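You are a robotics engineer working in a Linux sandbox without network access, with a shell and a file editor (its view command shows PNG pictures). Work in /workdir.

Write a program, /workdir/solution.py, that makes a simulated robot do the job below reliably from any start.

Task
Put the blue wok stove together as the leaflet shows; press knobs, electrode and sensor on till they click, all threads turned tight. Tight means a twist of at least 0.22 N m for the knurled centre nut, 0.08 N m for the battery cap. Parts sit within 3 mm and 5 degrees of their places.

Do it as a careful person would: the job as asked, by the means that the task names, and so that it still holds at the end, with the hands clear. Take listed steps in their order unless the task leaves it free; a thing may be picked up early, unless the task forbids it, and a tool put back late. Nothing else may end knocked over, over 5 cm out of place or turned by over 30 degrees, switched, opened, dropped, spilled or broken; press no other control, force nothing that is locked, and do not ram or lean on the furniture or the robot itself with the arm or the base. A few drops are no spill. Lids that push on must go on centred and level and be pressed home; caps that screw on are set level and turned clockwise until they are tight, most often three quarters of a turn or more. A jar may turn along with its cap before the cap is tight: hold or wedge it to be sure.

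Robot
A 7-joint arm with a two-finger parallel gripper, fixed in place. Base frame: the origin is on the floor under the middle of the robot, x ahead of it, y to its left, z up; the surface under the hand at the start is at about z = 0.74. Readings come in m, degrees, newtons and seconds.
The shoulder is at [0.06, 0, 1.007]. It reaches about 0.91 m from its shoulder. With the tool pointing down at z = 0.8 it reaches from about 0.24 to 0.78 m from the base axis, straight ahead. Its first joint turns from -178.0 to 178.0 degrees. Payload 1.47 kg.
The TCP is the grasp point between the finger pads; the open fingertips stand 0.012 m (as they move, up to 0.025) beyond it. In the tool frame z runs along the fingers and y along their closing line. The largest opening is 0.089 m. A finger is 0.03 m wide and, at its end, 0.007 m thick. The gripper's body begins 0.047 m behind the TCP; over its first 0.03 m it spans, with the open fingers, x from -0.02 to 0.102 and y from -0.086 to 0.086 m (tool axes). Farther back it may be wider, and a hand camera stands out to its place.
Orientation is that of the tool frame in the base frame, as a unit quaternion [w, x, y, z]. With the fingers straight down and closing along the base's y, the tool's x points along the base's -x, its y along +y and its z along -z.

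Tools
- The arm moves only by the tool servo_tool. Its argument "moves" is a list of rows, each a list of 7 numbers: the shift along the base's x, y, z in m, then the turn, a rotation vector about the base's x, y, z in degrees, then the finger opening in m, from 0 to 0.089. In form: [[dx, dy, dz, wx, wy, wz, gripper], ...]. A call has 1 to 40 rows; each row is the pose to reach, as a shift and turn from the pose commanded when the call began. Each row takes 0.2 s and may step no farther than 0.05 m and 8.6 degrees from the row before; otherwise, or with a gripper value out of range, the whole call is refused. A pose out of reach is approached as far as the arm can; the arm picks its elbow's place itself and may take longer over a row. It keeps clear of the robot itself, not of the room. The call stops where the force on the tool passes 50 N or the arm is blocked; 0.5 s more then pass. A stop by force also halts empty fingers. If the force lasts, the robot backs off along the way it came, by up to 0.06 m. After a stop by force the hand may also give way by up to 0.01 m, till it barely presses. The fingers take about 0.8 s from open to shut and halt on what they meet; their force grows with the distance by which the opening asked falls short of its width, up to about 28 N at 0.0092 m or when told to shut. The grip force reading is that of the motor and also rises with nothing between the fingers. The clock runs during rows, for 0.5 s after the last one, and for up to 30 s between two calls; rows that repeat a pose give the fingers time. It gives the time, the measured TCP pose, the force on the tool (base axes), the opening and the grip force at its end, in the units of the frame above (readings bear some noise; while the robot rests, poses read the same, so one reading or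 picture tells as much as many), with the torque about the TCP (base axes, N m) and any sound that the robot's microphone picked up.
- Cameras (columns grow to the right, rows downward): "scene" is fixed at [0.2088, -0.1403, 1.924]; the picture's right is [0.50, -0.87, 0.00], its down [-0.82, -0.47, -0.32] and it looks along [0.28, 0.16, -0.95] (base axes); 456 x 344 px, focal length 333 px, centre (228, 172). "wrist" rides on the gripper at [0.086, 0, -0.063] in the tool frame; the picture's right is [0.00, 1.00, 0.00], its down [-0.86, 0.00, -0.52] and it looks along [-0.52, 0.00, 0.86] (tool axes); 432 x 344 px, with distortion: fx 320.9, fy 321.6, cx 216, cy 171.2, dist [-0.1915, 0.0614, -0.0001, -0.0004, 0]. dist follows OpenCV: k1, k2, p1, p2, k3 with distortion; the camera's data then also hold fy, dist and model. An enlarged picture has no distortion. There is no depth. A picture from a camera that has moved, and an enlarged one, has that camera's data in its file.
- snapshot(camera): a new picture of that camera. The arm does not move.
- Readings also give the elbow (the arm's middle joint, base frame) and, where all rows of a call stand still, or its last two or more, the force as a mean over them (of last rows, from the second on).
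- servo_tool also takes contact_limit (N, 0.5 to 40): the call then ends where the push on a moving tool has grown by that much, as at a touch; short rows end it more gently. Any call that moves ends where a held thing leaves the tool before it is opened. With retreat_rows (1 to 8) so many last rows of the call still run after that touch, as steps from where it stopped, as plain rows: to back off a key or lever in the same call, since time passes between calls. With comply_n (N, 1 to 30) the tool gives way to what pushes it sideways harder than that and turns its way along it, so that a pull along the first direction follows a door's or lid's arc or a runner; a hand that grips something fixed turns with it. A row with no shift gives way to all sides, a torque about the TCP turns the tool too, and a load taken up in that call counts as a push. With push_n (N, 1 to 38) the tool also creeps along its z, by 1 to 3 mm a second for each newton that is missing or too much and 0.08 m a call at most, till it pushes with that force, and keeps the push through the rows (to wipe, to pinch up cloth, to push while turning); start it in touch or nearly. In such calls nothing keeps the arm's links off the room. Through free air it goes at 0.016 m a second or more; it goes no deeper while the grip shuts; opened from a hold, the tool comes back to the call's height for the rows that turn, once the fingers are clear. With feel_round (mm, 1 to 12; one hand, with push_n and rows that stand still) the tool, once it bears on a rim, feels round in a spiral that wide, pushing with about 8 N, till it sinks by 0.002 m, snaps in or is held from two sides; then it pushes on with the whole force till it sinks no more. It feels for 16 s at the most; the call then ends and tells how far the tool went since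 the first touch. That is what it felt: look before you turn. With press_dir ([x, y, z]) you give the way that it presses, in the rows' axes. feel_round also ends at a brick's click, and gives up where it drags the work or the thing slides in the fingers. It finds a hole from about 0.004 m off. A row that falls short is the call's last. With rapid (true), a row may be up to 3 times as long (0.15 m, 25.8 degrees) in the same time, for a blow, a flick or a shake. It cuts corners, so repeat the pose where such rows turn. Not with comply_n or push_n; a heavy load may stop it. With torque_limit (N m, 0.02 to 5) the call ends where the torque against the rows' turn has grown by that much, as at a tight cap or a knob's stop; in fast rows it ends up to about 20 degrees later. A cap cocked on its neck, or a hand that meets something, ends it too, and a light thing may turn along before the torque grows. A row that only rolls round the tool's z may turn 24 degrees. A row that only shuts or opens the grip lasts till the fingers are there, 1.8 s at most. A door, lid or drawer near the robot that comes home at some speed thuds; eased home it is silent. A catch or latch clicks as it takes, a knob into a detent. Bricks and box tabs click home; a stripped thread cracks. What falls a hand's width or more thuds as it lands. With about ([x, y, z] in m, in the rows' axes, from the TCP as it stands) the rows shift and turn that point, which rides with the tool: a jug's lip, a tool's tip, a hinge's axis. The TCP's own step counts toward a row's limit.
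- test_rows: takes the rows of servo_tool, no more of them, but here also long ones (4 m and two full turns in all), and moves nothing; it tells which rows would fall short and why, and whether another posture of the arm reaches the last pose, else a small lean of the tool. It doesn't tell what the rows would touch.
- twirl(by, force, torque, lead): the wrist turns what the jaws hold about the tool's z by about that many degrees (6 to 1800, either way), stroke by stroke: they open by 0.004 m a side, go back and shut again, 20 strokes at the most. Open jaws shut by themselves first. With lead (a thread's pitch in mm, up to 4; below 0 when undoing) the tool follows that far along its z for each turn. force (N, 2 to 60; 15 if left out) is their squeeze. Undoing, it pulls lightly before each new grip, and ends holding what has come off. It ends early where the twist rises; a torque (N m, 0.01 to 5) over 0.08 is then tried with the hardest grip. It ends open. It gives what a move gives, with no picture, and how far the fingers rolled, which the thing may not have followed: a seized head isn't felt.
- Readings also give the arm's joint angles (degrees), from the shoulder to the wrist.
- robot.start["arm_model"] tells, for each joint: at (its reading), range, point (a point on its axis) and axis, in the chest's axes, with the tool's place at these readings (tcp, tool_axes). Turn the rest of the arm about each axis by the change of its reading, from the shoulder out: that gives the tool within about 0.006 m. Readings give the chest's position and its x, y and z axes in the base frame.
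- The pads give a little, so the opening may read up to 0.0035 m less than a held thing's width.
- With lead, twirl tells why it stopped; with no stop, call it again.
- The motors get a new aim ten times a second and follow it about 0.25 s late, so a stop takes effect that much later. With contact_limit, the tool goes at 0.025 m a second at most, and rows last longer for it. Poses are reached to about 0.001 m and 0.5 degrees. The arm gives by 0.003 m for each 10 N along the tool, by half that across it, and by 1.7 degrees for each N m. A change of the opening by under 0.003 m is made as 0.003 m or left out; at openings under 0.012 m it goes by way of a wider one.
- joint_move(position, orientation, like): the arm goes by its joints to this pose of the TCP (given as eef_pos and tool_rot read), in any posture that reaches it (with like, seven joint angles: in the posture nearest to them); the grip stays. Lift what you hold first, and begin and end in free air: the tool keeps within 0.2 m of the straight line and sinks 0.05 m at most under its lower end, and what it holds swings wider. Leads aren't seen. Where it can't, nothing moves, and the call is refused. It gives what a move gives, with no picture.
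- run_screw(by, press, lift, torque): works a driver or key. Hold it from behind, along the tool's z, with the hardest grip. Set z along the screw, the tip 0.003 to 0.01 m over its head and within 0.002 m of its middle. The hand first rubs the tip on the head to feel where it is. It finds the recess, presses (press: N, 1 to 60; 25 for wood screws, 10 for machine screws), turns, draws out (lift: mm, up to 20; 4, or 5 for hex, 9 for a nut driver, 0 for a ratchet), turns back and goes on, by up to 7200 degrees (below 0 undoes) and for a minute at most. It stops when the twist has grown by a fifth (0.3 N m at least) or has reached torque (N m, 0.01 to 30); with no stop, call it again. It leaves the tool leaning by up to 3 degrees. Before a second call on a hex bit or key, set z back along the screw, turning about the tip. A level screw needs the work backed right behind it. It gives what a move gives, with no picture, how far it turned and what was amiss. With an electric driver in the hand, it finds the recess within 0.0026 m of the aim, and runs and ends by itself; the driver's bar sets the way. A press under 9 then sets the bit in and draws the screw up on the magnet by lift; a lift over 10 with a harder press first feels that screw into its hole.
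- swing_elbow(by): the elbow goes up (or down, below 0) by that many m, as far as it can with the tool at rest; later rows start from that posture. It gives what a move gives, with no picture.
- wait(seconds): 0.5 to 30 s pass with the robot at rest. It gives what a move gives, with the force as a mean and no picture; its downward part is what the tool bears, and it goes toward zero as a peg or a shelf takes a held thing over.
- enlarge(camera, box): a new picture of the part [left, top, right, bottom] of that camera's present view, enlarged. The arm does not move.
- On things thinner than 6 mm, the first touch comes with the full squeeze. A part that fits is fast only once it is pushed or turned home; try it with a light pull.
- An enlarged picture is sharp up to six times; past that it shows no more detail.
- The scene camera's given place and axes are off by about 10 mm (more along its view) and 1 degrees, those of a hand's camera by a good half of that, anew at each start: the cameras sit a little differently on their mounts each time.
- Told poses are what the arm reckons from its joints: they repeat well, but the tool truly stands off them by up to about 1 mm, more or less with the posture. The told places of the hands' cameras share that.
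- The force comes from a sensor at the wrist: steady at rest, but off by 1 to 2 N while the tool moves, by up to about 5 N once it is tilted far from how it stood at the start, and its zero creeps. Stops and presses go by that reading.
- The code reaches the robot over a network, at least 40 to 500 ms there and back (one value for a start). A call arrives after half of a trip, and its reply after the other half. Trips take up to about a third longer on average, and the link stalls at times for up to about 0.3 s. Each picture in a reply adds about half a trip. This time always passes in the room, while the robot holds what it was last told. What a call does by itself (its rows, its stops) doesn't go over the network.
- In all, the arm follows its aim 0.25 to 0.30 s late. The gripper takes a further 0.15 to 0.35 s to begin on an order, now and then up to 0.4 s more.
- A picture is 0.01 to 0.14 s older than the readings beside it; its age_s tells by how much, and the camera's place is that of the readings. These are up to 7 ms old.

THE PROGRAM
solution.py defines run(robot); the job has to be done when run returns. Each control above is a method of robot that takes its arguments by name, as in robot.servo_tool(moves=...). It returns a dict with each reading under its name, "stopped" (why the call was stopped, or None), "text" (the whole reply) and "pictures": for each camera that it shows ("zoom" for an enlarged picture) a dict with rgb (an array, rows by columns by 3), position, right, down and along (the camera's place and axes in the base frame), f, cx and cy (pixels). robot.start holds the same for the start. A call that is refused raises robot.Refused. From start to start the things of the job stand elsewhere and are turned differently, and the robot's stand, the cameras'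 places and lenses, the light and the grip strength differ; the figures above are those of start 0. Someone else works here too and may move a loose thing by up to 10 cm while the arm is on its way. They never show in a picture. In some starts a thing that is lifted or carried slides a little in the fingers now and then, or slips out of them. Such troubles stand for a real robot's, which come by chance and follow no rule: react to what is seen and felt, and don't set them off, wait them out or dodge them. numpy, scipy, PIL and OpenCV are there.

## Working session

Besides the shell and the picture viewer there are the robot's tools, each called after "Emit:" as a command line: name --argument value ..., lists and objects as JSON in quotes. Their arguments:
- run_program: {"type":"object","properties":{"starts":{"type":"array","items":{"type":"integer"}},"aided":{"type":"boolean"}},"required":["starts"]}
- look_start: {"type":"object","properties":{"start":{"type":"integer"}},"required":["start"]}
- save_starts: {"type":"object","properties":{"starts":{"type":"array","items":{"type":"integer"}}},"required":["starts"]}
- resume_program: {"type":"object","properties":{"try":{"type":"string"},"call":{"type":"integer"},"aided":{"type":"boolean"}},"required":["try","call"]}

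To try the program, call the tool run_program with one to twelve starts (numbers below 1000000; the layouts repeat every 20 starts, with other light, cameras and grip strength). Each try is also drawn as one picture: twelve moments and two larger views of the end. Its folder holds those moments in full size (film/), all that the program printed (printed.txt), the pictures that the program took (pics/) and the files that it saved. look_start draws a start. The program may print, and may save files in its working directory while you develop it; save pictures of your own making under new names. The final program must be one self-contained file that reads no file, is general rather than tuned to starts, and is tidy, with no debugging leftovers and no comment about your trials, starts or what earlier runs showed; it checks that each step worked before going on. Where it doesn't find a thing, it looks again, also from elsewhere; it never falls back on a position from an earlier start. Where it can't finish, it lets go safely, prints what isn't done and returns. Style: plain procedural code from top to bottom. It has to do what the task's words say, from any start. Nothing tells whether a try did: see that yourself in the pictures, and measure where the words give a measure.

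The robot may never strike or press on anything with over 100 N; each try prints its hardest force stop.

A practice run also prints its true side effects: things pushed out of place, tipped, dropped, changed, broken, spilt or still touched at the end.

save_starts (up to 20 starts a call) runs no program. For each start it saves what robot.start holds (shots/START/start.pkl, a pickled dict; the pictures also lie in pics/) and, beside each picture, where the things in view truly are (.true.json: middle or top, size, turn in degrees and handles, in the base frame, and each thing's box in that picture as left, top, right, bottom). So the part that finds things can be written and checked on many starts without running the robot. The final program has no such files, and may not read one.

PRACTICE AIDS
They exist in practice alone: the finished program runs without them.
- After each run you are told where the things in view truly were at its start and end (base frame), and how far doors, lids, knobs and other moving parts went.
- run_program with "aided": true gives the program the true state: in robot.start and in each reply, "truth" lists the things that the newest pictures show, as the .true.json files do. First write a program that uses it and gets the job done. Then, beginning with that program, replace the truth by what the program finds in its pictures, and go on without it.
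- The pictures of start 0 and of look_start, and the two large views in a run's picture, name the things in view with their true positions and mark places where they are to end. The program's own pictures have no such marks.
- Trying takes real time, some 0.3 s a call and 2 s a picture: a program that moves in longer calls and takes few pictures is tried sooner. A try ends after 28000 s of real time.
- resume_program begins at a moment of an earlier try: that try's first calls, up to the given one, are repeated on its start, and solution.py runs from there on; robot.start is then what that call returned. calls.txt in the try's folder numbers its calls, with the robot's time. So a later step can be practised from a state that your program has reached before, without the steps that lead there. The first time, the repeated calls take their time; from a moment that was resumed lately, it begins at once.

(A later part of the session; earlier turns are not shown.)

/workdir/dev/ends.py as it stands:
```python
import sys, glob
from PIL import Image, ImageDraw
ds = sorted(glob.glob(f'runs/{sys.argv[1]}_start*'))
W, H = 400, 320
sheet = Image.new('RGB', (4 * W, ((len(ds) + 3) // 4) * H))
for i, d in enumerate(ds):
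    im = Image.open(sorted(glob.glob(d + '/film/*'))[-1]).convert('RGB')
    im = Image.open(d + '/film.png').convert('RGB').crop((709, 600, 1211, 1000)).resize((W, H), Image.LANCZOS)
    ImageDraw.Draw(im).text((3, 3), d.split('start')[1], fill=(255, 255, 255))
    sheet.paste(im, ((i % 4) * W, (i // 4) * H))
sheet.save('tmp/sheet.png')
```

Emit:
run_program --starts '[210,211,212,213,214,215,216,217,218,219,220,221]'

```text
start 210: the program ran to its end; ended at 1207 s after 587 calls; force stops 0; side effects: none; picture: runs/061_start210/film.png
truly, at the start (base frame, m): wok stove body middle [0.478, 0.135, 0.792], turned -91.0 degrees; drip pan middle [0.425, 0.374, 0.749], turned -112.0 degrees; air collar middle [0.342, 0.494, 0.749], turned 2.0 degrees; burner body middle [0.536, -0.076, 0.754], turned -92.0 degrees; large flame ring middle [0.387, 0.635, 0.753], turned -86.0 degrees; small flame ring middle [0.606, 0.317, 0.75], turned -42.0 degrees; burner cap middle [0.399, -0.031, 0.748], turned 17.0 degrees; wind shield middle [0.718, 0.52, 0.77], turned -136.0 degrees; pan support middle [0.693, -0.202, 0.803], turned -22.0 degrees; pan support middle [0.679, -0.235, 0.803], turned -22.0 degrees; pan support middle [0.665, -0.268, 0.803], turned -22.0 degrees; pan support middle [0.652, -0.302, 0.803], turned -22.0 degrees; knurled centre nut middle [0.418, -0.287, 0.75], turned -164.0 degrees; spark electrode middle [0.529, -0.18, 0.776], turned -107.0 degrees; flame sensor middle [0.515, -0.227, 0.776], turned -107.0 degrees; battery cap middle [0.296, -0.053, 0.757], turned 115.0 degrees
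truly, at the end (base frame, m): wok stove body middle [0.478, 0.135, 0.792], turned -91.0 degrees; drip pan middle [0.504, 0.134, 0.795], turned -141.0 degrees; burner body middle [0.504, 0.135, 0.821], turned -62.0 degrees; large flame ring middle [0.505, 0.134, 0.832], turned -117.0 degrees; small flame ring middle [0.504, 0.134, 0.833], turned -99.0 degrees; burner cap middle [0.504, 0.134, 0.857], turned 101.0 degrees; wind shield middle [0.505, 0.134, 0.81], turned -98.0 degrees; pan support middle [0.438, 0.204, 0.831], turned 134.0 degrees; pan support middle [0.572, 0.065, 0.831], turned -46.0 degrees; pan support middle [0.574, 0.202, 0.831], turned 44.0 degrees; pan support middle [0.435, 0.067, 0.831], turned -136.0 degrees; spark electrode middle [0.506, 0.212, 0.82], turned 4.0 degrees; flame sensor middle [0.503, 0.056, 0.82], turned 9.0 degrees; battery cap middle [0.348, 0.051, 0.821], turned 176.0 degrees; valve knob middle [0.351, 0.222, 0.797], turned -131.0 degrees; valve knob middle [0.35, 0.166, 0.797], turned 172.0 degrees
The stove is put together.

start 211: the program ran to its end; ended at 703 s after 412 calls; force stops 0; side effects: ws collar on the floor; picture: runs/061_start211/film.png
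truly, at the start (base frame, m): wok stove body middle [0.434, -0.321, 0.792], turned -135.0 degrees; drip pan middle [0.527, -0.114, 0.749], turned -140.0 degrees; air collar middle [0.413, -0.082, 0.749], turned 131.0 degrees; burner body middle [0.399, -0.714, 0.754], turned -40.0 degrees; large flame ring middle [0.654, 0.115, 0.753], turned 38.0 degrees; small flame ring middle [0.613, -0.214, 0.75], turned -140.0 degrees; burner cap middle [0.256, -0.381, 0.748], turned -104.0 degrees; wind shield middle [0.787, -0.15, 0.77], turned -132.0 degrees; igniter battery middle [0.077, -0.668, 0.765], turned -65.0 degrees; pan support middle [0.257, -0.612, 0.803], turned -45.0 degrees; pan support middle [0.232, -0.638, 0.803], turned -45.0 degrees; pan support middle [0.206, -0.663, 0.803], turned -45.0 degrees; pan support middle [0.181, -0.689, 0.803], turned -45.0 degrees; knurled centre nut middle [0.126, -0.756, 0.75], turned 39.0 degrees; spark electrode middle [0.126, -0.389, 0.776], turned -117.0 degrees; flame sensor middle [0.103, -0.434, 0.776], turned -117.0 degrees
truly, at the end (base frame, m): wok stove body middle [0.434, -0.321, 0.792], turned -135.0 degrees; drip pan middle [0.453, -0.339, 0.795], turned -155.0 degrees; burner body middle [0.399, -0.714, 0.754], turned -40.0 degrees; large flame ring middle [0.654, 0.115, 0.753], turned 38.0 degrees; small flame ring middle [0.613, -0.214, 0.75], turned -140.0 degrees; burner cap middle [0.256, -0.381, 0.748], turned -104.0 degrees; wind shield middle [0.787, -0.15, 0.77], turned -132.0 degrees; igniter battery middle [0.077, -0.668, 0.765], turned -65.0 degrees; pan support middle [0.257, -0.612, 0.803], turned -45.0 degrees; pan support middle [0.232, -0.638, 0.803], turned -45.0 degrees; pan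 support middle [0.206, -0.663, 0.803], turned -45.0 degrees; pan support middle [0.181, -0.689, 0.803], turned -45.0 degrees; knurled centre nut middle [0.126, -0.756, 0.75], turned 39.0 degrees; flame sensor middle [0.103, -0.434, 0.776], turned -117.0 degrees; battery cap middle [0.176, -0.495, 0.757], turned 81.0 degrees; valve knob middle [0.356, -0.554, 0.751], turned -140.0 degrees
Not done: collar, burner, nut, large ring, small ring, burner cap, electrode, sensor, shield, support 1, support 2, support 3, support 4, battery, battery cap, knob 1, knob 2, knob 3

start 212: the program ran to its end; ended at 1175 s after 629 calls; force stops 0; side effects: none; picture: runs/061_start212/film.png
truly, at the start (base frame, m): wok stove body middle [0.508, 0.027, 0.792], turned -89.0 degrees; drip pan middle [0.363, 0.259, 0.749], turned -87.0 degrees; air collar middle [0.54, 0.225, 0.749], turned 48.0 degrees; burner body middle [0.558, -0.182, 0.754], turned -87.0 degrees; large flame ring middle [0.39, 0.473, 0.753], turned 147.0 degrees; small flame ring middle [0.627, 0.22, 0.75], turned -74.0 degrees; burner cap middle [0.47, -0.322, 0.748], turned -100.0 degrees; wind shield middle [0.697, 0.439, 0.77], turned 46.0 degrees; igniter battery middle [0.427, -0.134, 0.765], turned 163.0 degrees; pan support middle [0.619, -0.301, 0.803], turned -8.0 degrees; pan support middle [0.614, -0.337, 0.803], turned -8.0 degrees; pan support middle [0.609, -0.373, 0.803], turned -8.0 degrees; pan support middle [0.604, -0.408, 0.803], turned -8.0 degrees; knurled centre nut middle [0.423, -0.181, 0.75], turned -116.0 degrees; battery cap middle [0.353, -0.452, 0.757], turned 154.0 degrees; valve knob middle [0.361, -0.167, 0.751], turned -87.0 degrees
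truly, at the end (base frame, m): wok stove body middle [0.508, 0.027, 0.792], turned -89.0 degrees; drip pan middle [0.534, 0.027, 0.795], turned -110.0 degrees; burner body middle [0.534, 0.027, 0.821], turned -66.0 degrees; large flame ring middle [0.534, 0.027, 0.832], turned 11.0 degrees; small flame ring middle [0.533, 0.027, 0.833], turned -120.0 degrees; burner cap middle [0.534, 0.028, 0.857], turned -38.0 degrees; wind shield middle [0.535, 0.027, 0.81], turned 43.0 degrees; pan support middle [0.601, 0.097, 0.831], turned 46.0 degrees; pan support middle [0.605, -0.039, 0.831], turned -44.0 degrees; pan support middle [0.465, 0.095, 0.831], turned 136.0 degrees; pan support middle [0.468, -0.042, 0.831], turned -134.0 degrees; spark electrode middle [0.533, 0.105, 0.82], turned 44.0 degrees; flame sensor middle [0.536, -0.051, 0.82], turned -134.0 degrees; battery cap middle [0.381, -0.062, 0.821], turned -102.0 degrees; valve knob middle [0.377, 0.109, 0.797], turned 2.0 degrees; valve knob middle [0.379, 0.053, 0.797], turned -2.0 degrees
The stove is put together.

start 213: the program ran to its end; ended at 1205 s after 598 calls; force stops 0; side effects: none; picture: runs/061_start213/film.png
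truly, at the start (base frame, m): wok stove body middle [0.5, 0.043, 0.792], turned -92.0 degrees; drip pan middle [0.401, 0.283, 0.749], turned -97.0 degrees; air collar middle [0.507, 0.259, 0.749], turned -89.0 degrees; burner body middle [0.565, -0.172, 0.754], turned -6.0 degrees; large flame ring middle [0.353, 0.445, 0.753], turned -81.0 degrees; small flame ring middle [0.602, 0.25, 0.75], turned -48.0 degrees; burner cap middle [0.409, -0.158, 0.748], turned 75.0 degrees; wind shield middle [0.674, 0.466, 0.77], turned -29.0 degrees; pan support middle [0.706, -0.295, 0.803], turned -31.0 degrees; pan support middle [0.687, -0.326, 0.803], turned -31.0 degrees; pan support middle [0.669, -0.357, 0.803], turned -31.0 degrees; pan support middle [0.65, -0.388, 0.803], turned -31.0 degrees; knurled centre nut middle [0.278, -0.013, 0.75], turned -73.0 degrees; battery cap middle [0.334, -0.307, 0.757], turned 87.0 degrees; valve knob middle [0.323, -0.157, 0.751], turned -164.0 degrees; valve knob middle [0.533, -0.418, 0.751], turned 7.0 degrees
truly, at the end (base frame, m): wok stove body middle [0.5, 0.043, 0.792], turned -92.0 degrees; drip pan middle [0.526, 0.041, 0.795], turned -124.0 degrees; burner body middle [0.526, 0.041, 0.821], turned 18.0 degrees; large flame ring middle [0.526, 0.042, 0.832], turned 177.0 degrees; small flame ring middle [0.527, 0.042, 0.833], turned -60.0 degrees; burner cap middle [0.526, 0.042, 0.857], turned 108.0 degrees; wind shield middle [0.526, 0.042, 0.81], turned -42.0 degrees; pan support middle [0.456, -0.024, 0.831], turned -137.0 degrees; pan support middle [0.46, 0.112, 0.831], turned 133.0 degrees; pan support middle [0.597, 0.108, 0.831], turned 43.0 degrees; pan support middle [0.592, -0.029, 0.831], turned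 -47.0 degrees; spark electrode middle [0.529, 0.12, 0.82], turned 33.0 degrees; flame sensor middle [0.523, -0.036, 0.82], turned -142.0 degrees; battery cap middle [0.368, -0.039, 0.821], turned -176.0 degrees; valve knob middle [0.372, 0.076, 0.797], turned 175.0 degrees; valve knob middle [0.374, 0.132, 0.797], turned 100.0 degrees
The stove is put together.

start 214: the program ran to its end; ended at 1234 s after 610 calls; force stops 0; side effects: none; picture: runs/061_start214/film.png
truly, at the start (base frame, m): wok stove body middle [0.484, 0.23, 0.792], turned -90.0 degrees; drip pan middle [0.357, 0.447, 0.749], turned -84.0 degrees; air collar middle [0.693, 0.309, 0.749], turned -2.0 degrees; burner body middle [0.546, 0.016, 0.754], turned -105.0 degrees; large flame ring middle [0.379, 0.605, 0.753], turned 177.0 degrees; small flame ring middle [0.493, 0.465, 0.75], turned -82.0 degrees; burner cap middle [0.388, 0.037, 0.748], turned -168.0 degrees; wind shield middle [0.693, 0.61, 0.77], turned 174.0 degrees; igniter battery middle [0.688, 0.117, 0.765], turned 48.0 degrees; pan support middle [0.67, -0.109, 0.803], turned 7.0 degrees; pan support middle [0.674, -0.145, 0.803], turned 7.0 degrees; pan support middle [0.678, -0.18, 0.803], turned 7.0 degrees; pan support middle [0.682, -0.216, 0.803], turned 7.0 degrees; knurled centre nut middle [0.689, 0.182, 0.75], turned -16.0 degrees; spark electrode middle [0.412, -0.045, 0.776], turned -82.0 degrees; flame sensor middle [0.419, -0.094, 0.776], turned -82.0 degrees
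truly, at the end (base frame, m): wok stove body middle [0.484, 0.23, 0.792], turned -90.0 degrees; drip pan middle [0.509, 0.229, 0.795], turned -114.0 degrees; burner body middle [0.51, 0.23, 0.821], turned -80.0 degrees; large flame ring middle [0.51, 0.23, 0.832], turned -147.0 degrees; small flame ring middle [0.51, 0.23, 0.833], turned -133.0 degrees; burner cap middle [0.51, 0.229, 0.857], turned -138.0 degrees; wind shield middle [0.51, 0.23, 0.81], turned 116.0 degrees; pan support middle [0.578, 0.299, 0.831], turned 45.0 degrees; pan support middle [0.578, 0.162, 0.831], turned -45.0 degrees; pan support middle [0.442, 0.298, 0.831], turned 135.0 degrees; pan support middle [0.442, 0.162, 0.831], turned -135.0 degrees; spark electrode middle [0.51, 0.308, 0.82], turned 15.0 degrees; flame sensor middle [0.51, 0.152, 0.82], turned 21.0 degrees; battery cap middle [0.355, 0.144, 0.821], turned 41.0 degrees; valve knob middle [0.355, 0.315, 0.797], turned 91.0 degrees; valve knob middle [0.355, 0.259, 0.797], turned -29.0 degrees
The stove is put together.

start 215: the program ran to its end; ended at 1454 s after 705 calls; force stops 0; side effects: none; picture: runs/061_start215/film.png
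truly, at the start (base frame, m): wok stove body middle [0.464, 0.017, 0.792], turned -88.0 degrees; drip pan middle [0.412, 0.305, 0.749], turned -107.0 degrees; air collar middle [0.526, 0.257, 0.749], turned -4.0 degrees; burner body middle [0.544, -0.191, 0.754], turned -91.0 degrees; large flame ring middle [0.361, 0.502, 0.753], turned -37.0 degrees; small flame ring middle [0.596, 0.198, 0.75], turned 79.0 degrees; burner cap middle [0.36, -0.161, 0.748], turned -154.0 degrees; wind shield middle [0.674, 0.425, 0.77], turned -10.0 degrees; pan support middle [0.637, -0.289, 0.803], turned 6.0 degrees; pan support middle [0.641, -0.324, 0.803], turned 6.0 degrees; pan support middle [0.645, -0.36, 0.803], turned 6.0 degrees; pan support middle [0.649, -0.396, 0.803], turned 6.0 degrees; spark electrode middle [0.373, -0.276, 0.776], turned -75.0 degrees; battery cap middle [0.311, -0.319, 0.757], turned -28.0 degrees; valve knob middle [0.505, -0.309, 0.751], turned 25.0 degrees; valve knob middle [0.385, -0.471, 0.751], turned 126.0 degrees
truly, at the end (base frame, m): wok stove body middle [0.464, 0.017, 0.792], turned -88.0 degrees; drip pan middle [0.49, 0.017, 0.795], turned -129.0 degrees; burner body middle [0.49, 0.018, 0.821], turned -66.0 degrees; large flame ring middle [0.49, 0.018, 0.832], turned -138.0 degrees; small flame ring middle [0.491, 0.017, 0.833], turned 91.0 degrees; burner cap middle [0.49, 0.018, 0.857], turned -102.0 degrees; wind shield middle [0.49, 0.017, 0.81], turned -26.0 degrees; pan support middle [0.556, 0.088, 0.831], turned 47.0 degrees; pan support middle [0.56, -0.049, 0.831], turned -43.0 degrees; pan support middle [0.419, 0.084, 0.831], turned 137.0 degrees; pan support middle [0.423, -0.053, 0.831], turned -133.0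 degrees; spark electrode middle [0.488, 0.095, 0.82], turned 57.0 degrees; flame sensor middle [0.493, -0.06, 0.82], turned -116.0 degrees; battery cap middle [0.338, -0.074, 0.821], turned 56.0 degrees; valve knob middle [0.332, 0.097, 0.797], turned 118.0 degrees; valve knob middle [0.334, 0.041, 0.797], turned 120.0 degrees
The stove is put together.

start 216: the program ran to its end; ended at 1197 s after 627 calls; force stops 0; side effects: none; picture: runs/061_start216/film.png
truly, at the start (base frame, m): wok stove body middle [0.475, -0.275, 0.792], turned -135.0 degrees; drip pan middle [0.557, 0.008, 0.749], turned 112.0 degrees; air collar middle [0.358, -0.093, 0.749], turned -124.0 degrees; burner body middle [0.36, -0.469, 0.754], turned -164.0 degrees; large flame ring middle [0.713, 0.148, 0.753], turned -55.0 degrees; small flame ring middle [0.686, -0.223, 0.75], turned -129.0 degrees; burner cap middle [0.081, -0.635, 0.748], turned -128.0 degrees; wind shield middle [0.813, -0.108, 0.77], turned 154.0 degrees; igniter battery middle [0.287, -0.35, 0.765], turned 0.0 degrees; pan support middle [0.273, -0.543, 0.803], turned -48.0 degrees; pan support middle [0.246, -0.567, 0.803], turned -48.0 degrees; pan support middle [0.219, -0.591, 0.803], turned -48.0 degrees; pan support middle [0.193, -0.615, 0.803], turned -48.0 degrees; knurled centre nut middle [0.214, -0.732, 0.75], turned 68.0 degrees; battery cap middle [0.337, -0.677, 0.757], turned 175.0 degrees; valve knob middle [0.1, -0.327, 0.751], turned 101.0 degrees
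truly, at the end (base frame, m): wok stove body middle [0.475, -0.275, 0.792], turned -135.0 degrees; drip pan middle [0.493, -0.293, 0.795], turned 82.0 degrees; burner body middle [0.494, -0.294, 0.821], turned -147.0 degrees; large flame ring middle [0.494, -0.293, 0.832], turned -36.0 degrees; small flame ring middle [0.493, -0.294, 0.833], turned -95.0 degrees; burner cap middle [0.494, -0.294, 0.857], turned -73.0 degrees; wind shield middle [0.494, -0.293, 0.81], turned 140.0 degrees; pan support middle [0.59, -0.294, 0.831], turned 0.0 degrees; pan support middle [0.493, -0.39, 0.831], turned -90.0 degrees; pan support middle [0.494, -0.197, 0.831], turned 90.0 degrees; pan support middle [0.397, -0.294, 0.831], turned 180.0 degrees; spark electrode middle [0.549, -0.238, 0.82], turned -5.0 degrees; flame sensor middle [0.439, -0.349, 0.82], turned 0.0 degrees; battery cap middle [0.323, -0.245, 0.821], turned -114.0 degrees; valve knob middle [0.444, -0.124, 0.797], turned -169.0 degrees; valve knob middle [0.365, -0.203, 0.797], turned 62.0 degrees
The stove is put together.

start 217: the program ran to its end; ended at 1292 s after 611 calls; force stops 0; side effects: none; picture: runs/061_start217/film.png
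truly, at the start (base frame, m): wok stove body middle [0.527, 0.072, 0.792], turned -90.0 degrees; drip pan middle [0.408, 0.298, 0.749], turned -87.0 degrees; air collar middle [0.544, 0.238, 0.749], turned -35.0 degrees; burner body middle [0.689, -0.147, 0.754], turned 2.0 degrees; large flame ring middle [0.422, 0.498, 0.753], turned -91.0 degrees; small flame ring middle [0.723, 0.305, 0.75], turned 60.0 degrees; burner cap middle [0.527, -0.108, 0.748], turned -85.0 degrees; wind shield middle [0.69, 0.482, 0.77], turned 72.0 degrees; igniter battery middle [0.519, -0.209, 0.765], turned -60.0 degrees; pan support middle [0.622, -0.261, 0.803], turned -2.0 degrees; pan support middle [0.62, -0.297, 0.803], turned -2.0 degrees; pan support middle [0.619, -0.333, 0.803], turned -2.0 degrees; pan support middle [0.618, -0.369, 0.803], turned -2.0 degrees; knurled centre nut middle [0.576, -0.181, 0.75], turned 31.0 degrees; battery cap middle [0.838, -0.252, 0.757], turned -126.0 degrees; valve knob middle [0.45, -0.171, 0.751], turned 100.0 degrees
truly, at the end (base frame, m): wok stove body middle [0.527, 0.072, 0.792], turned -90.0 degrees; drip pan middle [0.553, 0.072, 0.795], turned -113.0 degrees; burner body middle [0.554, 0.072, 0.821], turned 31.0 degrees; large flame ring middle [0.553, 0.072, 0.832], turned 143.0 degrees; small flame ring middle [0.555, 0.072, 0.833], turned 30.0 degrees; burner cap middle [0.554, 0.072, 0.857], turned -60.0 degrees; wind shield middle [0.554, 0.072, 0.81], turned 97.0 degrees; pan support middle [0.621, 0.141, 0.831], turned 45.0 degrees; pan support middle [0.621, 0.004, 0.831], turned -45.0 degrees; pan support middle [0.485, 0.14, 0.831], turned 135.0 degrees; pan support middle [0.485, 0.004, 0.831], turned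 -135.0 degrees; spark electrode middle [0.553, 0.15, 0.82], turned 25.0 degrees; flame sensor middle [0.553, -0.006, 0.82], turned -151.0 degrees; battery cap middle [0.398, -0.014, 0.821], turned -71.0 degrees; valve knob middle [0.398, 0.157, 0.797], turned 175.0 degrees; valve knob middle [0.398, 0.101, 0.797], turned -123.0 degrees
The stove is put together.

start 218: the program ran to its end; ended at 1172 s after 625 calls; force stops 0; side effects: none; picture: runs/061_start218/film.png
truly, at the start (base frame, m): wok stove body middle [0.503, 0.083, 0.792], turned -88.0 degrees; drip pan middle [0.402, 0.313, 0.749], turned -92.0 degrees; air collar middle [0.513, 0.314, 0.749], turned -75.0 degrees; burner body middle [0.682, -0.132, 0.754], turned 178.0 degrees; large flame ring middle [0.379, 0.502, 0.753], turned -57.0 degrees; small flame ring middle [0.688, 0.264, 0.75], turned 102.0 degrees; burner cap middle [0.708, -0.333, 0.748], turned 148.0 degrees; wind shield middle [0.603, 0.503, 0.77], turned 178.0 degrees; igniter battery middle [0.432, -0.24, 0.765], turned -59.0 degrees; pan support middle [0.615, -0.251, 0.803], turned 0.0 degrees; pan support middle [0.615, -0.287, 0.803], turned 0.0 degrees; pan support middle [0.615, -0.323, 0.803], turned 0.0 degrees; pan support middle [0.615, -0.359, 0.803], turned 0.0 degrees; knurled centre nut middle [0.567, -0.092, 0.75], turned -97.0 degrees; spark electrode middle [0.358, -0.162, 0.776], turned -85.0 degrees; flame sensor middle [0.362, -0.212, 0.776], turned -85.0 degrees
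truly, at the end (base frame, m): wok stove body middle [0.503, 0.083, 0.792], turned -88.0 degrees; drip pan middle [0.529, 0.084, 0.795], turned -118.0 degrees; burner body middle [0.529, 0.084, 0.821], turned -160.0 degrees; large flame ring middle [0.529, 0.084, 0.832], turned -83.0 degrees; small flame ring middle [0.53, 0.084, 0.833], turned 53.0 degrees; burner cap middle [0.529, 0.084, 0.857], turned 134.0 degrees; wind shield middle [0.529, 0.084, 0.81], turned 144.0 degrees; pan support middle [0.596, 0.154, 0.831], turned 46.0 degrees; pan support middle [0.6, 0.017, 0.831], turned -43.0 degrees; pan support middle [0.46, 0.15, 0.831], turned 137.0 degrees; pan support middle [0.463, 0.014, 0.831], turned -133.0 degrees; spark electrode middle [0.527, 0.162, 0.82], turned 36.0 degrees; flame sensor middle [0.532, 0.006, 0.82], turned -139.0 degrees; battery cap middle [0.377, -0.006, 0.821], turned -2.0 degrees; valve knob middle [0.375, 0.053, 0.797], turned -142.0 degrees; valve knob middle [0.372, 0.165, 0.797], turned 121.0 degrees
The stove is put together.

start 219: the program ran to its end; ended at 1189 s after 622 calls; force stops 0; side effects: none; picture: runs/061_start219/film.png
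truly, at the start (base frame, m): wok stove body middle [0.493, 0.095, 0.792], turned 86.0 degrees; drip pan middle [0.423, 0.366, 0.749], turned -19.0 degrees; air collar middle [0.563, 0.306, 0.749], turned -118.0 degrees; burner body middle [0.681, -0.162, 0.754], turned -99.0 degrees; large flame ring middle [0.402, 0.561, 0.753], turned -146.0 degrees; small flame ring middle [0.671, 0.27, 0.75], turned 98.0 degrees; burner cap middle [0.563, -0.091, 0.748], turned 79.0 degrees; wind shield middle [0.651, 0.481, 0.77], turned -168.0 degrees; igniter battery middle [0.74, -0.354, 0.765], turned 161.0 degrees; pan support middle [0.625, -0.262, 0.803], turned -2.0 degrees; pan support middle [0.623, -0.298, 0.803], turned -2.0 degrees; pan support middle [0.622, -0.334, 0.803], turned -2.0 degrees; pan support middle [0.621, -0.37, 0.803], turned -2.0 degrees; knurled centre nut middle [0.426, -0.075, 0.75], turned 138.0 degrees; spark electrode middle [0.379, -0.213, 0.776], turned -91.0 degrees; flame sensor middle [0.378, -0.263, 0.776], turned -91.0 degrees
truly, at the end (base frame, m): wok stove body middle [0.493, 0.095, 0.792], turned 86.0 degrees; drip pan middle [0.467, 0.096, 0.795], turned -47.0 degrees; burner body middle [0.467, 0.097, 0.821], turned -73.0 degrees; large flame ring middle [0.466, 0.097, 0.832], turned 140.0 degrees; small flame ring middle [0.467, 0.097, 0.833], turned 38.0 degrees; burner cap middle [0.467, 0.096, 0.857], turned 100.0 degrees; wind shield middle [0.467, 0.097, 0.81], turned -142.0 degrees; pan support middle [0.394, 0.033, 0.831], turned -139.0 degrees; pan support middle [0.404, 0.17, 0.831], turned 131.0 degrees; pan support middle [0.531, 0.024, 0.831], turned -49.0 degrees; pan support middle [0.54, 0.16, 0.831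], turned 41.0 degrees; spark electrode middle [0.462, 0.019, 0.82], turned 31.0 degrees; flame sensor middle [0.472, 0.175, 0.82], turned 37.0 degrees; battery cap middle [0.628, 0.172, 0.821], turned 89.0 degrees; valve knob middle [0.616, 0.001, 0.797], turned 149.0 degrees; valve knob middle [0.62, 0.057, 0.797], turned -119.0 degrees
The stove is put together.

start 220: the program ran to its end; ended at 1127 s after 590 calls; force stops 0; side effects: none; picture: runs/061_start220/film.png
truly, at the start (base frame, m): wok stove body middle [0.534, 0.03, 0.792], turned -90.0 degrees; drip pan middle [0.425, 0.277, 0.749], turned -9.0 degrees; air collar middle [0.546, 0.216, 0.749], turned -117.0 degrees; burner body middle [0.652, -0.185, 0.754], turned -91.0 degrees; large flame ring middle [0.417, 0.441, 0.753], turned 102.0 degrees; small flame ring middle [0.668, 0.218, 0.75], turned -83.0 degrees; burner cap middle [0.45, -0.138, 0.748], turned 16.0 degrees; wind shield middle [0.689, 0.395, 0.77], turned 23.0 degrees; igniter battery middle [0.553, -0.138, 0.765], turned -33.0 degrees; pan support middle [0.644, -0.34, 0.803], turned -15.0 degrees; pan support middle [0.635, -0.375, 0.803], turned -15.0 degrees; pan support middle [0.625, -0.409, 0.803], turned -15.0 degrees; pan support middle [0.616, -0.444, 0.803], turned -15.0 degrees; knurled centre nut middle [0.543, -0.247, 0.75], turned -177.0 degrees; battery cap middle [0.523, -0.339, 0.757], turned 107.0 degrees; valve knob middle [0.346, -0.223, 0.751], turned 158.0 degrees
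truly, at the end (base frame, m): wok stove body middle [0.534, 0.03, 0.792], turned -90.0 degrees; drip pan middle [0.56, 0.029, 0.795], turned -29.0 degrees; burner body middle [0.561, 0.03, 0.821], turned -70.0 degrees; large flame ring middle [0.559, 0.03, 0.832], turned 34.0 degrees; small flame ring middle [0.561, 0.03, 0.833], turned -132.0 degrees; burner cap middle [0.561, 0.03, 0.857], turned 87.0 degrees; wind shield middle [0.56, 0.03, 0.81], turned -2.0 degrees; pan support middle [0.629, 0.098, 0.831], turned 45.0 degrees; pan support middle [0.628, -0.038, 0.831], turned -45.0 degrees; pan support middle [0.491, 0.098, 0.831], turned 135.0 degrees; pan support middle [0.492, -0.038, 0.831], turned -135.0 degrees; spark electrode middle [0.56, 0.108, 0.82], turned 40.0 degrees; flame sensor middle [0.56, -0.048, 0.82], turned -135.0 degrees; battery cap middle [0.405, -0.056, 0.821], turned -168.0 degrees; valve knob middle [0.405, 0.115, 0.797], turned -111.0 degrees; valve knob middle [0.405, 0.059, 0.797], turned 56.0 degrees
The stove is put together.

start 221: the program ran to its end; ended at 1349 s after 593 calls; force stops 0; side effects: none; picture: runs/061_start221/film.png
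truly, at the start (base frame, m): wok stove body middle [0.502, -0.011, 0.792], turned -89.0 degrees; drip pan middle [0.414, 0.239, 0.749], turned -100.0 degrees; air collar middle [0.583, 0.144, 0.749], turned -2.0 degrees; burner body middle [0.563, -0.237, 0.754], turned -75.0 degrees; large flame ring middle [0.416, 0.408, 0.753], turned -91.0 degrees; small flame ring middle [0.71, 0.167, 0.75], turned -104.0 degrees; burner cap middle [0.567, -0.475, 0.748], turned -67.0 degrees; wind shield middle [0.617, 0.33, 0.77], turned -90.0 degrees; igniter battery middle [0.586, -0.39, 0.765], turned 166.0 degrees; pan support middle [0.759, -0.366, 0.803], turned -28.0 degrees; pan support middle [0.742, -0.398, 0.803], turned -28.0 degrees; pan support middle [0.725, -0.43, 0.803], turned -28.0 degrees; pan support middle [0.708, -0.462, 0.803], turned -28.0 degrees; knurled centre nut middle [0.355, -0.34, 0.75], turned -165.0 degrees; spark electrode middle [0.419, -0.323, 0.776], turned -77.0 degrees; flame sensor middle [0.431, -0.372, 0.776], turned -77.0 degrees
truly, at the end (base frame, m): wok stove body middle [0.502, -0.011, 0.792], turned -89.0 degrees; drip pan middle [0.527, -0.011, 0.795], turned -149.0 degrees; burner body middle [0.529, -0.011, 0.821], turned -50.0 degrees; large flame ring middle [0.529, -0.011, 0.832], turned 151.0 degrees; small flame ring middle [0.528, -0.011, 0.833], turned -32.0 degrees; burner cap middle [0.528, -0.011, 0.857], turned -21.0 degrees; wind shield middle [0.528, -0.011, 0.81], turned -134.0 degrees; pan support middle [0.595, 0.059, 0.831], turned 46.0 degrees; pan support middle [0.598, -0.078, 0.831], turned -45.0 degrees; pan support middle [0.459, 0.056, 0.831], turned 136.0 degrees; pan support middle [0.462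, -0.08, 0.831], turned -134.0 degrees; spark electrode middle [0.527, 0.067, 0.82], turned 57.0 degrees; flame sensor middle [0.53, -0.089, 0.82], turned -119.0 degrees; battery cap middle [0.375, -0.099, 0.821], turned 75.0 degrees; valve knob middle [0.372, 0.072, 0.797], turned 128.0 degrees; valve knob middle [0.373, 0.016, 0.797], turned 75.0 degrees
The stove is put together.
```

```bash
cd /workdir && python3 dev/ends.py 061; sed -n 1,140p runs/061_start211/calls.txt | cut -c1-220
```

```text
1 0.9 s servo_tool
2 1.3 s snapshot
3 4.4 s joint_move
4 4.8 s enlarge
5 5.3 s enlarge
6 5.8 s enlarge
7 6.3 s enlarge
8 9.0 s joint_move
9 9.4 s enlarge
10 9.9 s enlarge
11 10.4 s enlarge
12 10.9 s enlarge
13 13.1 s joint_move
14 13.5 s enlarge
15 14.0 s enlarge
16 14.5 s enlarge
17 15.0 s enlarge
18 17.7 s joint_move
19 18.1 s enlarge
20 18.6 s enlarge
21 19.1 s enlarge
22 19.6 s enlarge
23 30.4 s joint_move
24 30.8 s enlarge
25 31.3 s enlarge
26 31.8 s enlarge
27 32.4 s enlarge
28 35.5 s joint_move
29 35.9 s enlarge
30 36.4 s enlarge
31 36.9 s enlarge
32 37.5 s enlarge
33 40.4 s joint_move
34 40.7 s enlarge
35 41.2 s enlarge
36 41.8 s enlarge
37 42.3 s enlarge
38 45.4 s joint_move
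39 45.8 s enlarge
40 46.3 s enlarge
41 46.8 s enlarge
42 47.3 s enlarge
43 72.9 s servo_tool
44 73.3 s enlarge
45 75.0 s servo_tool
46 76.3 s servo_tool
47 77.6 s servo_tool
48 79.5 s servo_tool
49 80.9 s servo_tool
50 81.2 s enlarge
51 83.8 s servo_tool
52 86.0 s servo_tool
53 88.5 s servo_tool
54 89.7 s servo_tool
55 90.0 s enlarge
56 90.9 s enlarge
57 92.5 s servo_tool
58 93.7 s servo_tool
59 95.0 s servo_tool
60 102.5 s servo_tool
61 104.3 s servo_tool
62 106.0 s servo_tool
63 106.3 s enlarge
64 107.0 s enlarge
65 111.0 s servo_tool
66 111.4 s enlarge
67 112.9 s servo_tool
68 114.2 s servo_tool
69 115.4 s servo_tool
70 117.3 s servo_tool
71 119.0 s servo_tool
72 119.3 s enlarge
73 121.8 s servo_tool
74 123.7 s servo_tool
75 125.8 s servo_tool
76 127.4 s joint_move
77 127.7 s enlarge
78 128.3 s enlarge
79 128.8 s enlarge
80 129.3 s enlarge
81 133.6 s enlarge
82 134.4 s enlarge
83 135.3 s enlarge
84 144.3 s servo_tool
85 144.7 s enlarge
86 148.3 s servo_tool
87 154.1 s servo_tool
88 160.7 s servo_tool
89 161.1 s enlarge
90 161.6 s enlarge
91 162.1 s enlarge
92 162.7 s enlarge
93 166.1 s servo_tool
94 166.4 s enlarge
95 166.9 s enlarge
96 167.5 s enlarge
97 168.0 s enlarge
98 171.4 s servo_tool
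99 171.8 s enlarge
100 172.3 s enlarge
101 172.8 s enlarge
102 173.3 s enlarge
103 177.0 s servo_tool
104 177.4 s enlarge
105 177.9 s enlarge
106 178.4 s enlarge
107 178.9 s enlarge
108 182.5 s servo_tool
109 182.9 s enlarge
110 183.4 s enlarge
111 184.0 s enlarge
112 184.5 s enlarge
113 187.9 s servo_tool
114 188.2 s enlarge
115 188.8 s enlarge
116 189.3 s enlarge
117 189.8 s enlarge
118 193.2 s servo_tool
119 193.6 s enlarge
120 194.1 s enlarge
121 194.6 s enlarge
122 195.1 s enlarge
123 202.4 s joint_move
124 202.8 s enlarge
125 203.3 s enlarge
126 203.8 s enlarge
127 204.3 s enlarge
128 208.5 s enlarge
129 209.3 s enlarge
130 210.1 s enlarge
131 219.1 s servo_tool
132 219.4 s enlarge
133 223.1 s servo_tool
134 227.2 s joint_move
135 227.6 s enlarge
136 228.1 s enlarge
137 228.6 s enlarge
138 229.1 s enlarge
139 233.3 s enlarge
140 234.1 s enlarge
```

View /workdir/tmp/sheet.png

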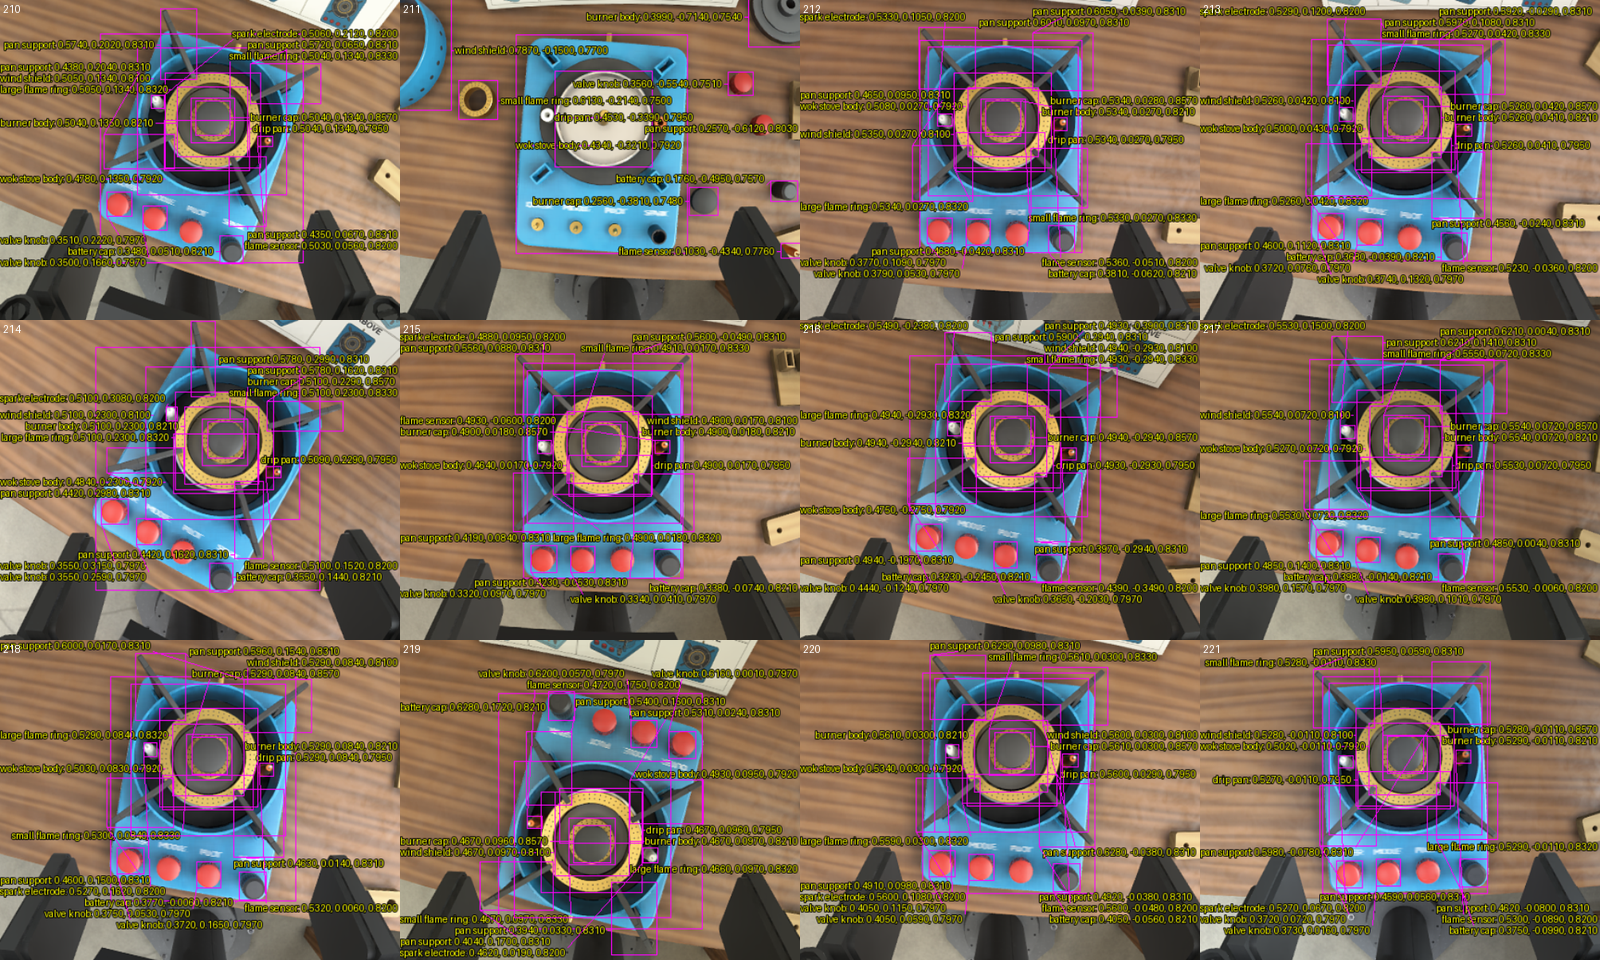

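View /workdir/runs/061_start211/film.png

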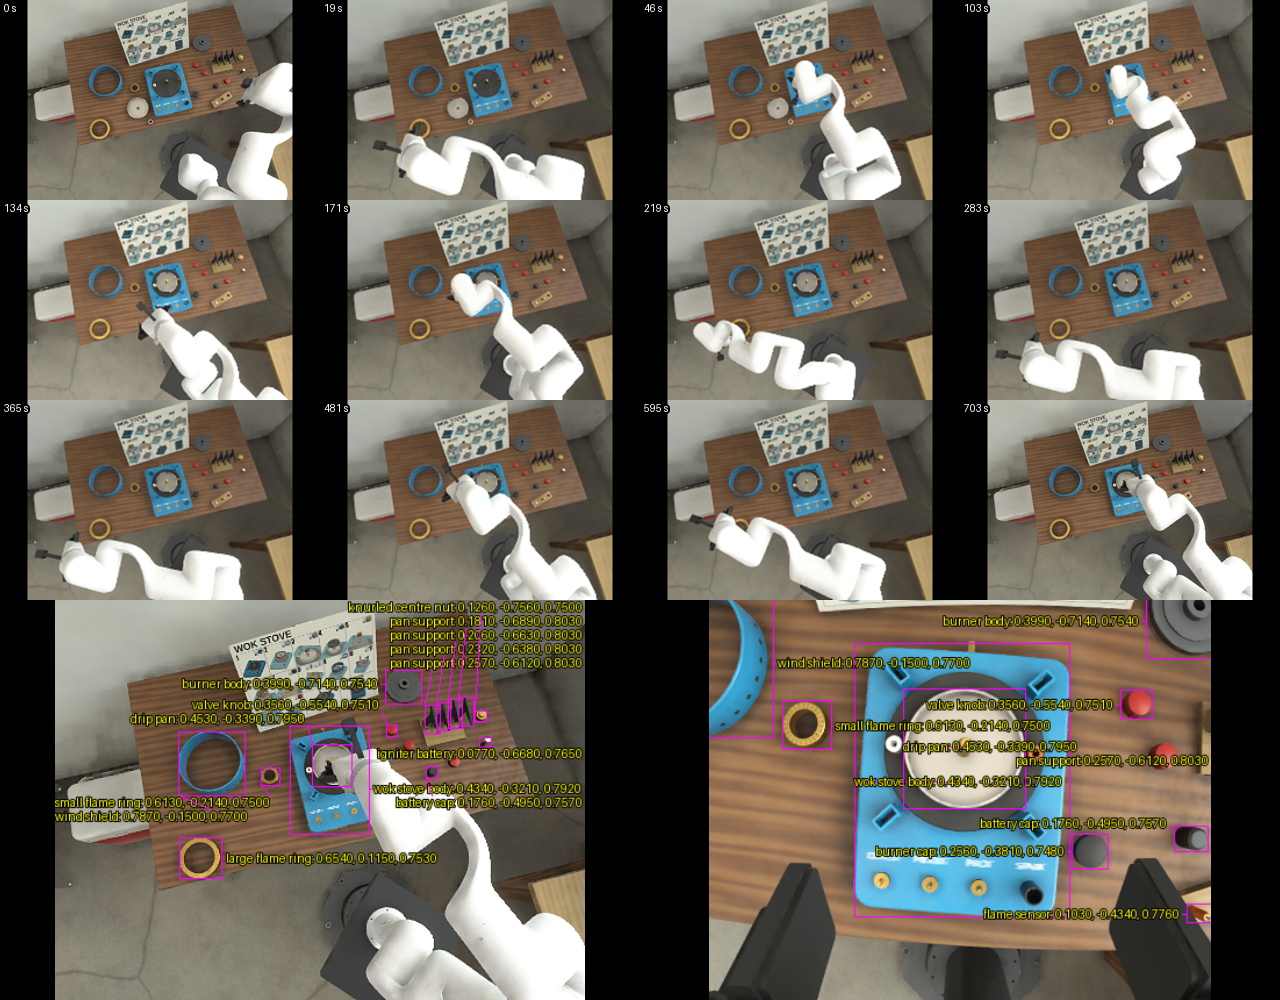

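```bash
cd /workdir && ls runs/061_start211/pics | grep png | sed -n 85,125p | tr '\n' ' '; cat dev/strip.py | head -30; cat runs/061_start211/printed.txt; ls runs/061_start211 runs/061_start211/film
```

```text
152_zoom.png 153_zoom.png 156_zoom.png 159_zoom.png 160_zoom.png 161_zoom.png 162_zoom.png 163_zoom.png 165_zoom.png 166_zoom.png 168_zoom.png 172_zoom.png 173_zoom.png 174_zoom.png 175_zoom.png 176_zoom.png 177_zoom.png 178_zoom.png 181_zoom.png 184_zoom.png 185_zoom.png 186_zoom.png 187_zoom.png 188_zoom.png 190_zoom.png 191_zoom.png 192_zoom.png 194_zoom.png 195_zoom.png 196_zoom.png 197_zoom.png 198_zoom.png 199_zoom.png 200_zoom.png 203_zoom.png 204_zoom.png 205_zoom.png 206_zoom.png 208_zoom.png 209_zoom.png 210_zoom.png import sys, glob, os
from PIL import Image, ImageDraw
def strip(items, cols=6, W=266, H=212):
    sheet = Image.new('RGB', (cols * W, ((len(items) + cols - 1) // cols) * H))
    for i, f in enumerate(items):
        im = Image.open(f).convert('RGB'); im.thumbnail((W, H))
        ImageDraw.Draw(im).text((3, 3), f.split('start')[1].split('/')[0] + ' ' + os.path.basename(f)[:3], fill=(255, 255, 0))
        sheet.paste(im, ((i % cols) * W, (i // cols) * H))
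    sheet.save('tmp/sheet.png')
if __name__ == '__main__':
    items = []
    for a in sys.argv[2:]:
        st, lo, hi = map(int, a.split(':'))
        items += [f for f in sorted(glob.glob(f'runs/{sys.argv[1]}_start{st}/pics/*.png')) if lo <= int(os.path.basename(f)[:3]) <= hi]
    print(len(items)); strip(items)
Not done: collar, burner, nut, large ring, small ring, burner cap, electrode, sensor, shield, support 1, support 2, support 3, support 4, battery, battery cap, knob 1, knob 2, knob 3
runs/061_start211:
calls.txt
film
film.png
pics
printed.txt
solution.py

runs/061_start211/film:
00_0s.png
01_19s.png
02_46s.png
03_103s.png
04_134s.png
05_171s.png
06_219s.png
07_283s.png
08_365s.png
09_481s.png
10_595s.png
11_703s.png
```

```bash
cd /workdir && sed -n 1700,1920p solution.py
```

```text
    shot = look_at(name)
    others = neighbours(name, thing.frame)
    if is_flat(name):
        frame = fit(thing.form, thing.frame, [shot], (0, 2, 0, 0, 0, 2), others)
    else:
        yaws = spread(12, 3) if has_toppled(thing.frame) else (0,)
        frame, _ = settle(thing.form, thing.frame, [shot], others, 5, 0.7, yaws)
    score = agreement(thing.form, frame, [shot], others)[0]
    if score < 0.2:
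        return False
    thing.frame = frame
    move_exactly(raised(frame @ grip, rise_over(name) - 20))
    return True


def take_hold(name, hand):
    """Shut the fingers on a part, coming from above, or along the fingers if it lies askew.

    A fallen support is so thin that the fingertips go right down to the table for it.
    """
    thing, spec = state.things[name], spec_of(name)
    grip = inverse(thing.frame) @ hand
    state.asked = pick_opening(name)
    if not (travel(backed_off(hand, RUN_IN)) if thing.askew else hover_over(name, grip)):
        return False
    hand = raised(thing.frame @ grip, -2.5 if name == FALLEN and not thing.askew else 0)
    move(hand, 4, contact_limit=7)
    if arrived(hand, 3):
        state.slipped = False
        set_opening(0)
        state.shut_on = state.opening
        if holding() and abs(state.opening - spec.width) < 4:
            return True
    let_go(name)
    return False


def let_go(name, play=None):
    spec = spec_of(name)
    set_opening(max(spec.width, state.opening if holding() else 0) + (play or spec.play))
    if name == FALLEN or state.things[name].askew:
        move(backed_off(state.hand, RUN_IN), 5)
    move(within_reach(raised(state.hand, rise_over(name))), 10)


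def pads():
    return state.hand @ pose((0, 0, 15))


def grasp(name, hand):
    """Take hold of a part, and note how it sits in the fingers."""
    if not take_hold(name, hand):
        lose_sight_of(name)
        return False
    thing = state.things[name]
    state.taken_from, state.losses, state.seen_in_hand = thing.frame, 0, None
    if thing.askew:
        state.in_hand = inverse(hand) @ thing.frame
    elif is_flat(name):
        in_hand = inverse(state.hand) @ thing.frame
        face = [0, np.sign(in_hand[1, 1]), 0]
        up = in_hand[:3, 2] * [1, 0, 1] / length(in_hand[[0, 2], 2])
        state.in_hand = pose(in_hand[:3, 3] * [1, 0, 1], axes=np.c_[np.cross(face, up), face, up])
    else:
        shot = look_at(name)
        others = neighbours(name, thing.frame)
        dragged = 8 if spec_of(name).wall else 2
        thing.frame, _ = settle(thing.form, thing.frame, [shot], others, dragged, 0.5)
        state.in_hand = inverse(state.hand) @ thing.frame
        if not has_toppled(thing.frame):
            state.seen_in_hand = inverse(state.hand) @ fit_held(name, shot, thing.frame)[0]
    return True


def comes_free(height, force):
    """Lift what is held, unless it is fast; then the hand goes back to where it was."""
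    begin = state.hand
    stopped = move(raised(begin, height), height / 7, contact_limit=force)["stopped"]
    fast = holding() and bool(stopped or state.hand[2, 3] < begin[2, 3] + height / 2)
    if fast:
        move(begin, 2, contact_limit=force + 5)
    return not fast


def still_held(name):
    """Whether a part is still between the fingers."""
    state.things[name].frame = state.hand @ state.in_hand
    if not holding():
        state.fallen.add(name)
        lose_sight_of(name)
    return holding()


def fit_held(name, shot, guess):
    """The pose near a guess, and its agreement, of a part that can slide between the pads."""
    form = state.things[name].form
    others = neighbours(name, guess)
    frame = fit(form, guess, [shot], (3, 1, 3, 1, 3, 1), others, pads(), reaches=(8, 5, 3, 2))
    return frame, float(agreement(form, frame, [shot], others)[0])


def measure_slide(name, view=None):
    """See how far a part has slid in the fingers, if it is held so that this can be seen."""
    if state.seen_in_hand is None:
        return
    thing, view = state.things[name], view or look()
    before = state.hand @ state.seen_in_hand
    swung = [pads() @ step([0, 0, 0, 0, angle, 0]) @ inverse(pads()) @ before
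             for angle in spread(12, 3)]
    shifts = grid(spread(7, 0.7), [0], np.arange(-4, 15, 0.7)) @ state.hand[:3, :3].T
    thing.frame = best_pose(thing.form, swung, [view], neighbours(name, before), shifts)
    shot = look(np.vstack([apply(frame, thing.form.hull) for frame in (before, thing.frame)]), 8)
    unmoved, slid = fit_held(name, shot, before), fit_held(name, shot, thing.frame)
    seen = slid[0] if slid[1] > 1.1 * unmoved[1] + 0.02 else unmoved[0]
    slide = inverse(state.hand) @ seen @ inverse(state.seen_in_hand)
    if length((seen - before)[:3, 3]) > 0.8 or length(turn_between(before, seen)) > 0.8:
        state.in_hand, state.seen_in_hand = slide @ state.in_hand, slide @ state.seen_in_hand
    thing.frame = state.hand @ state.in_hand


def stove_from_here(view):
    """The stove's pose as a picture from close by shows it, or None if it has been moved."""
    stove = state.things["stove"]
    others = neighbours("stove", stove.frame)
    nudges = grid(spread(2, 0.5), spread(2, 0.5), [0])
    frame = best_pose(stove.form, [stove.frame], [view], others, nudges)
    frame = fit(stove.form, frame, [view], (1, 1, 0, 0, 0, 0.1), others, pose(state.hand[:3, 3]))
    shifts = grid(spread(105, 3), spread(105, 3), [0])
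    scores = agreement(stove.form, frame, [view], others, shifts)
    here, elsewhere = scores[length(shifts) < 1].max(), scores[length(shifts) > 5].max()
    state.stove_in_doubt = here < 1.2 * elsewhere
    return None if state.stove_in_doubt else frame


def feeling_pattern(name, seat):
    """The poses round its seat at which a part is tried in turn, if it meets a rim."""
    if is_flat(name):
        return [seat @ pose((x, y, 0))
                for y in (0, 2, -2) for x in (-1, 2, 5, 8, -4, -7, -10, -13, 11, 14)]
    return [seat] * 2 + [pose(radius * towards(hand_yaw(state.hand) + angle)) @ seat
                         for radius in (1.3, 2.6, 3.9) for angle in (0, 180, 90, 270)]


def hand_for(name, seat):
    """The hand's pose that brings a held part to a seat; a round part keeps its turn."""
    if not is_flat(name):
        seat = seat @ pose(yaw=heading((inverse(seat) @ state.hand @ state.in_hand)[:3, 0]))
    return seat @ inverse(state.in_hand)


def off_centre(name):
    """Whether a part sits so askew in the fingers that the wrist cannot turn it on its axis."""
    middle = apply(state.in_hand, state.things[name].form.middle)
    return length(middle[:2]) > 1.5 or tilt(state.in_hand) < 177.5


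def carry(name, hand, depth):
    """Take a held part to where it hangs over a seat that lies some depth down.

    A support comes down a little outside of that, as its foot may have swung towards the shield.
    """
    over = raised(hand, depth + 22)
    if is_flat(name):
        over = raised(pose(14 * (hand @ state.in_hand)[:3, 0]) @ hand, depth + 3 + UNSEEN_SLIDE)
    arrived_there = travel(over, name)
    return still_held(name) and arrived_there


def settle_in_slot(name, seat):
    """If a slot hems in a held support's foot, let it swing the support upright; tells if so."""
    begin, across, hand = state.hand, seat[:3, 1], hand_for(name, seat)
    pushes = [across @ move(pose(shift * across) @ begin, 2)["ft_force"] for shift in (5, -5)]
    hemmed_in = pushes[1] - pushes[0] > 2.5
    move(raised(hand, begin[2, 3] - hand[2, 3]) if hemmed_in else begin, 2)
    if hemmed_in:
        move(raised(hand, -4), 2, contact_limit=spec_of(name).touch)
    return hemmed_in


def lower(name, seat, depth, give=0.0):
    """Let a held part down to a seat, trying all round it if the part meets a rim.

    The camera sees only the edge of a held support and cannot tell how it has slid or swung, so
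    unless that goes straight home, the hand feels whether its foot is in the slot.
    """
    unseen_slide = UNSEEN_SLIDE if is_flat(name) else 0
    for attempt, aim in enumerate(feeling_pattern(name, seat)):
        if attempt:
            measure_slide(name)
        hand = hand_for(name, aim)
        move_exactly(raised(hand, depth + 3 + unseen_slide))
        for _ in range(2):
            if not holding() or state.hand[2, 3] < hand[2, 3] + give + 2.5:
                break
            move(raised(hand, -4), 2, contact_limit=spec_of(name).touch)
        height = state.hand[2, 3] - hand[2, 3] - give
        seated = height < 2.5
        if is_flat(name) and holding() and (attempt or not seated):
            seated = height < depth - 2 and settle_in_slot(name, seat)
        if not still_held(name):
            return False
        if seated:
            return True
        move(raised(state.hand, hand[2, 3] + depth + 4 + unseen_slide - state.hand[2, 3]), 5)
    return False


def set_down(name, seat, hand):
    """Put a held part on the table or back in its stand, and let go of it."""
    in_stand = seat[2, 3] > TABLE + 4 and not has_toppled(seat)
    if not (grip_unchanged() and carry(name, hand, 22 if in_stand else 6)):
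        if holding():
            ease_down(name, hand)
        return
    measure_slide(name)
    if not (in_stand and lower(name, seat, 22)) and holding():
        hand = hand_for(name, seat)
        move_exactly(raised(hand, max(10, state.hand[2, 3] - hand[2, 3] - 18)))
        move(raised(hand, -4), 2, contact_limit=spec_of(name).touch)
    if name in state.things and still_held(name):
        let_go(name)
```

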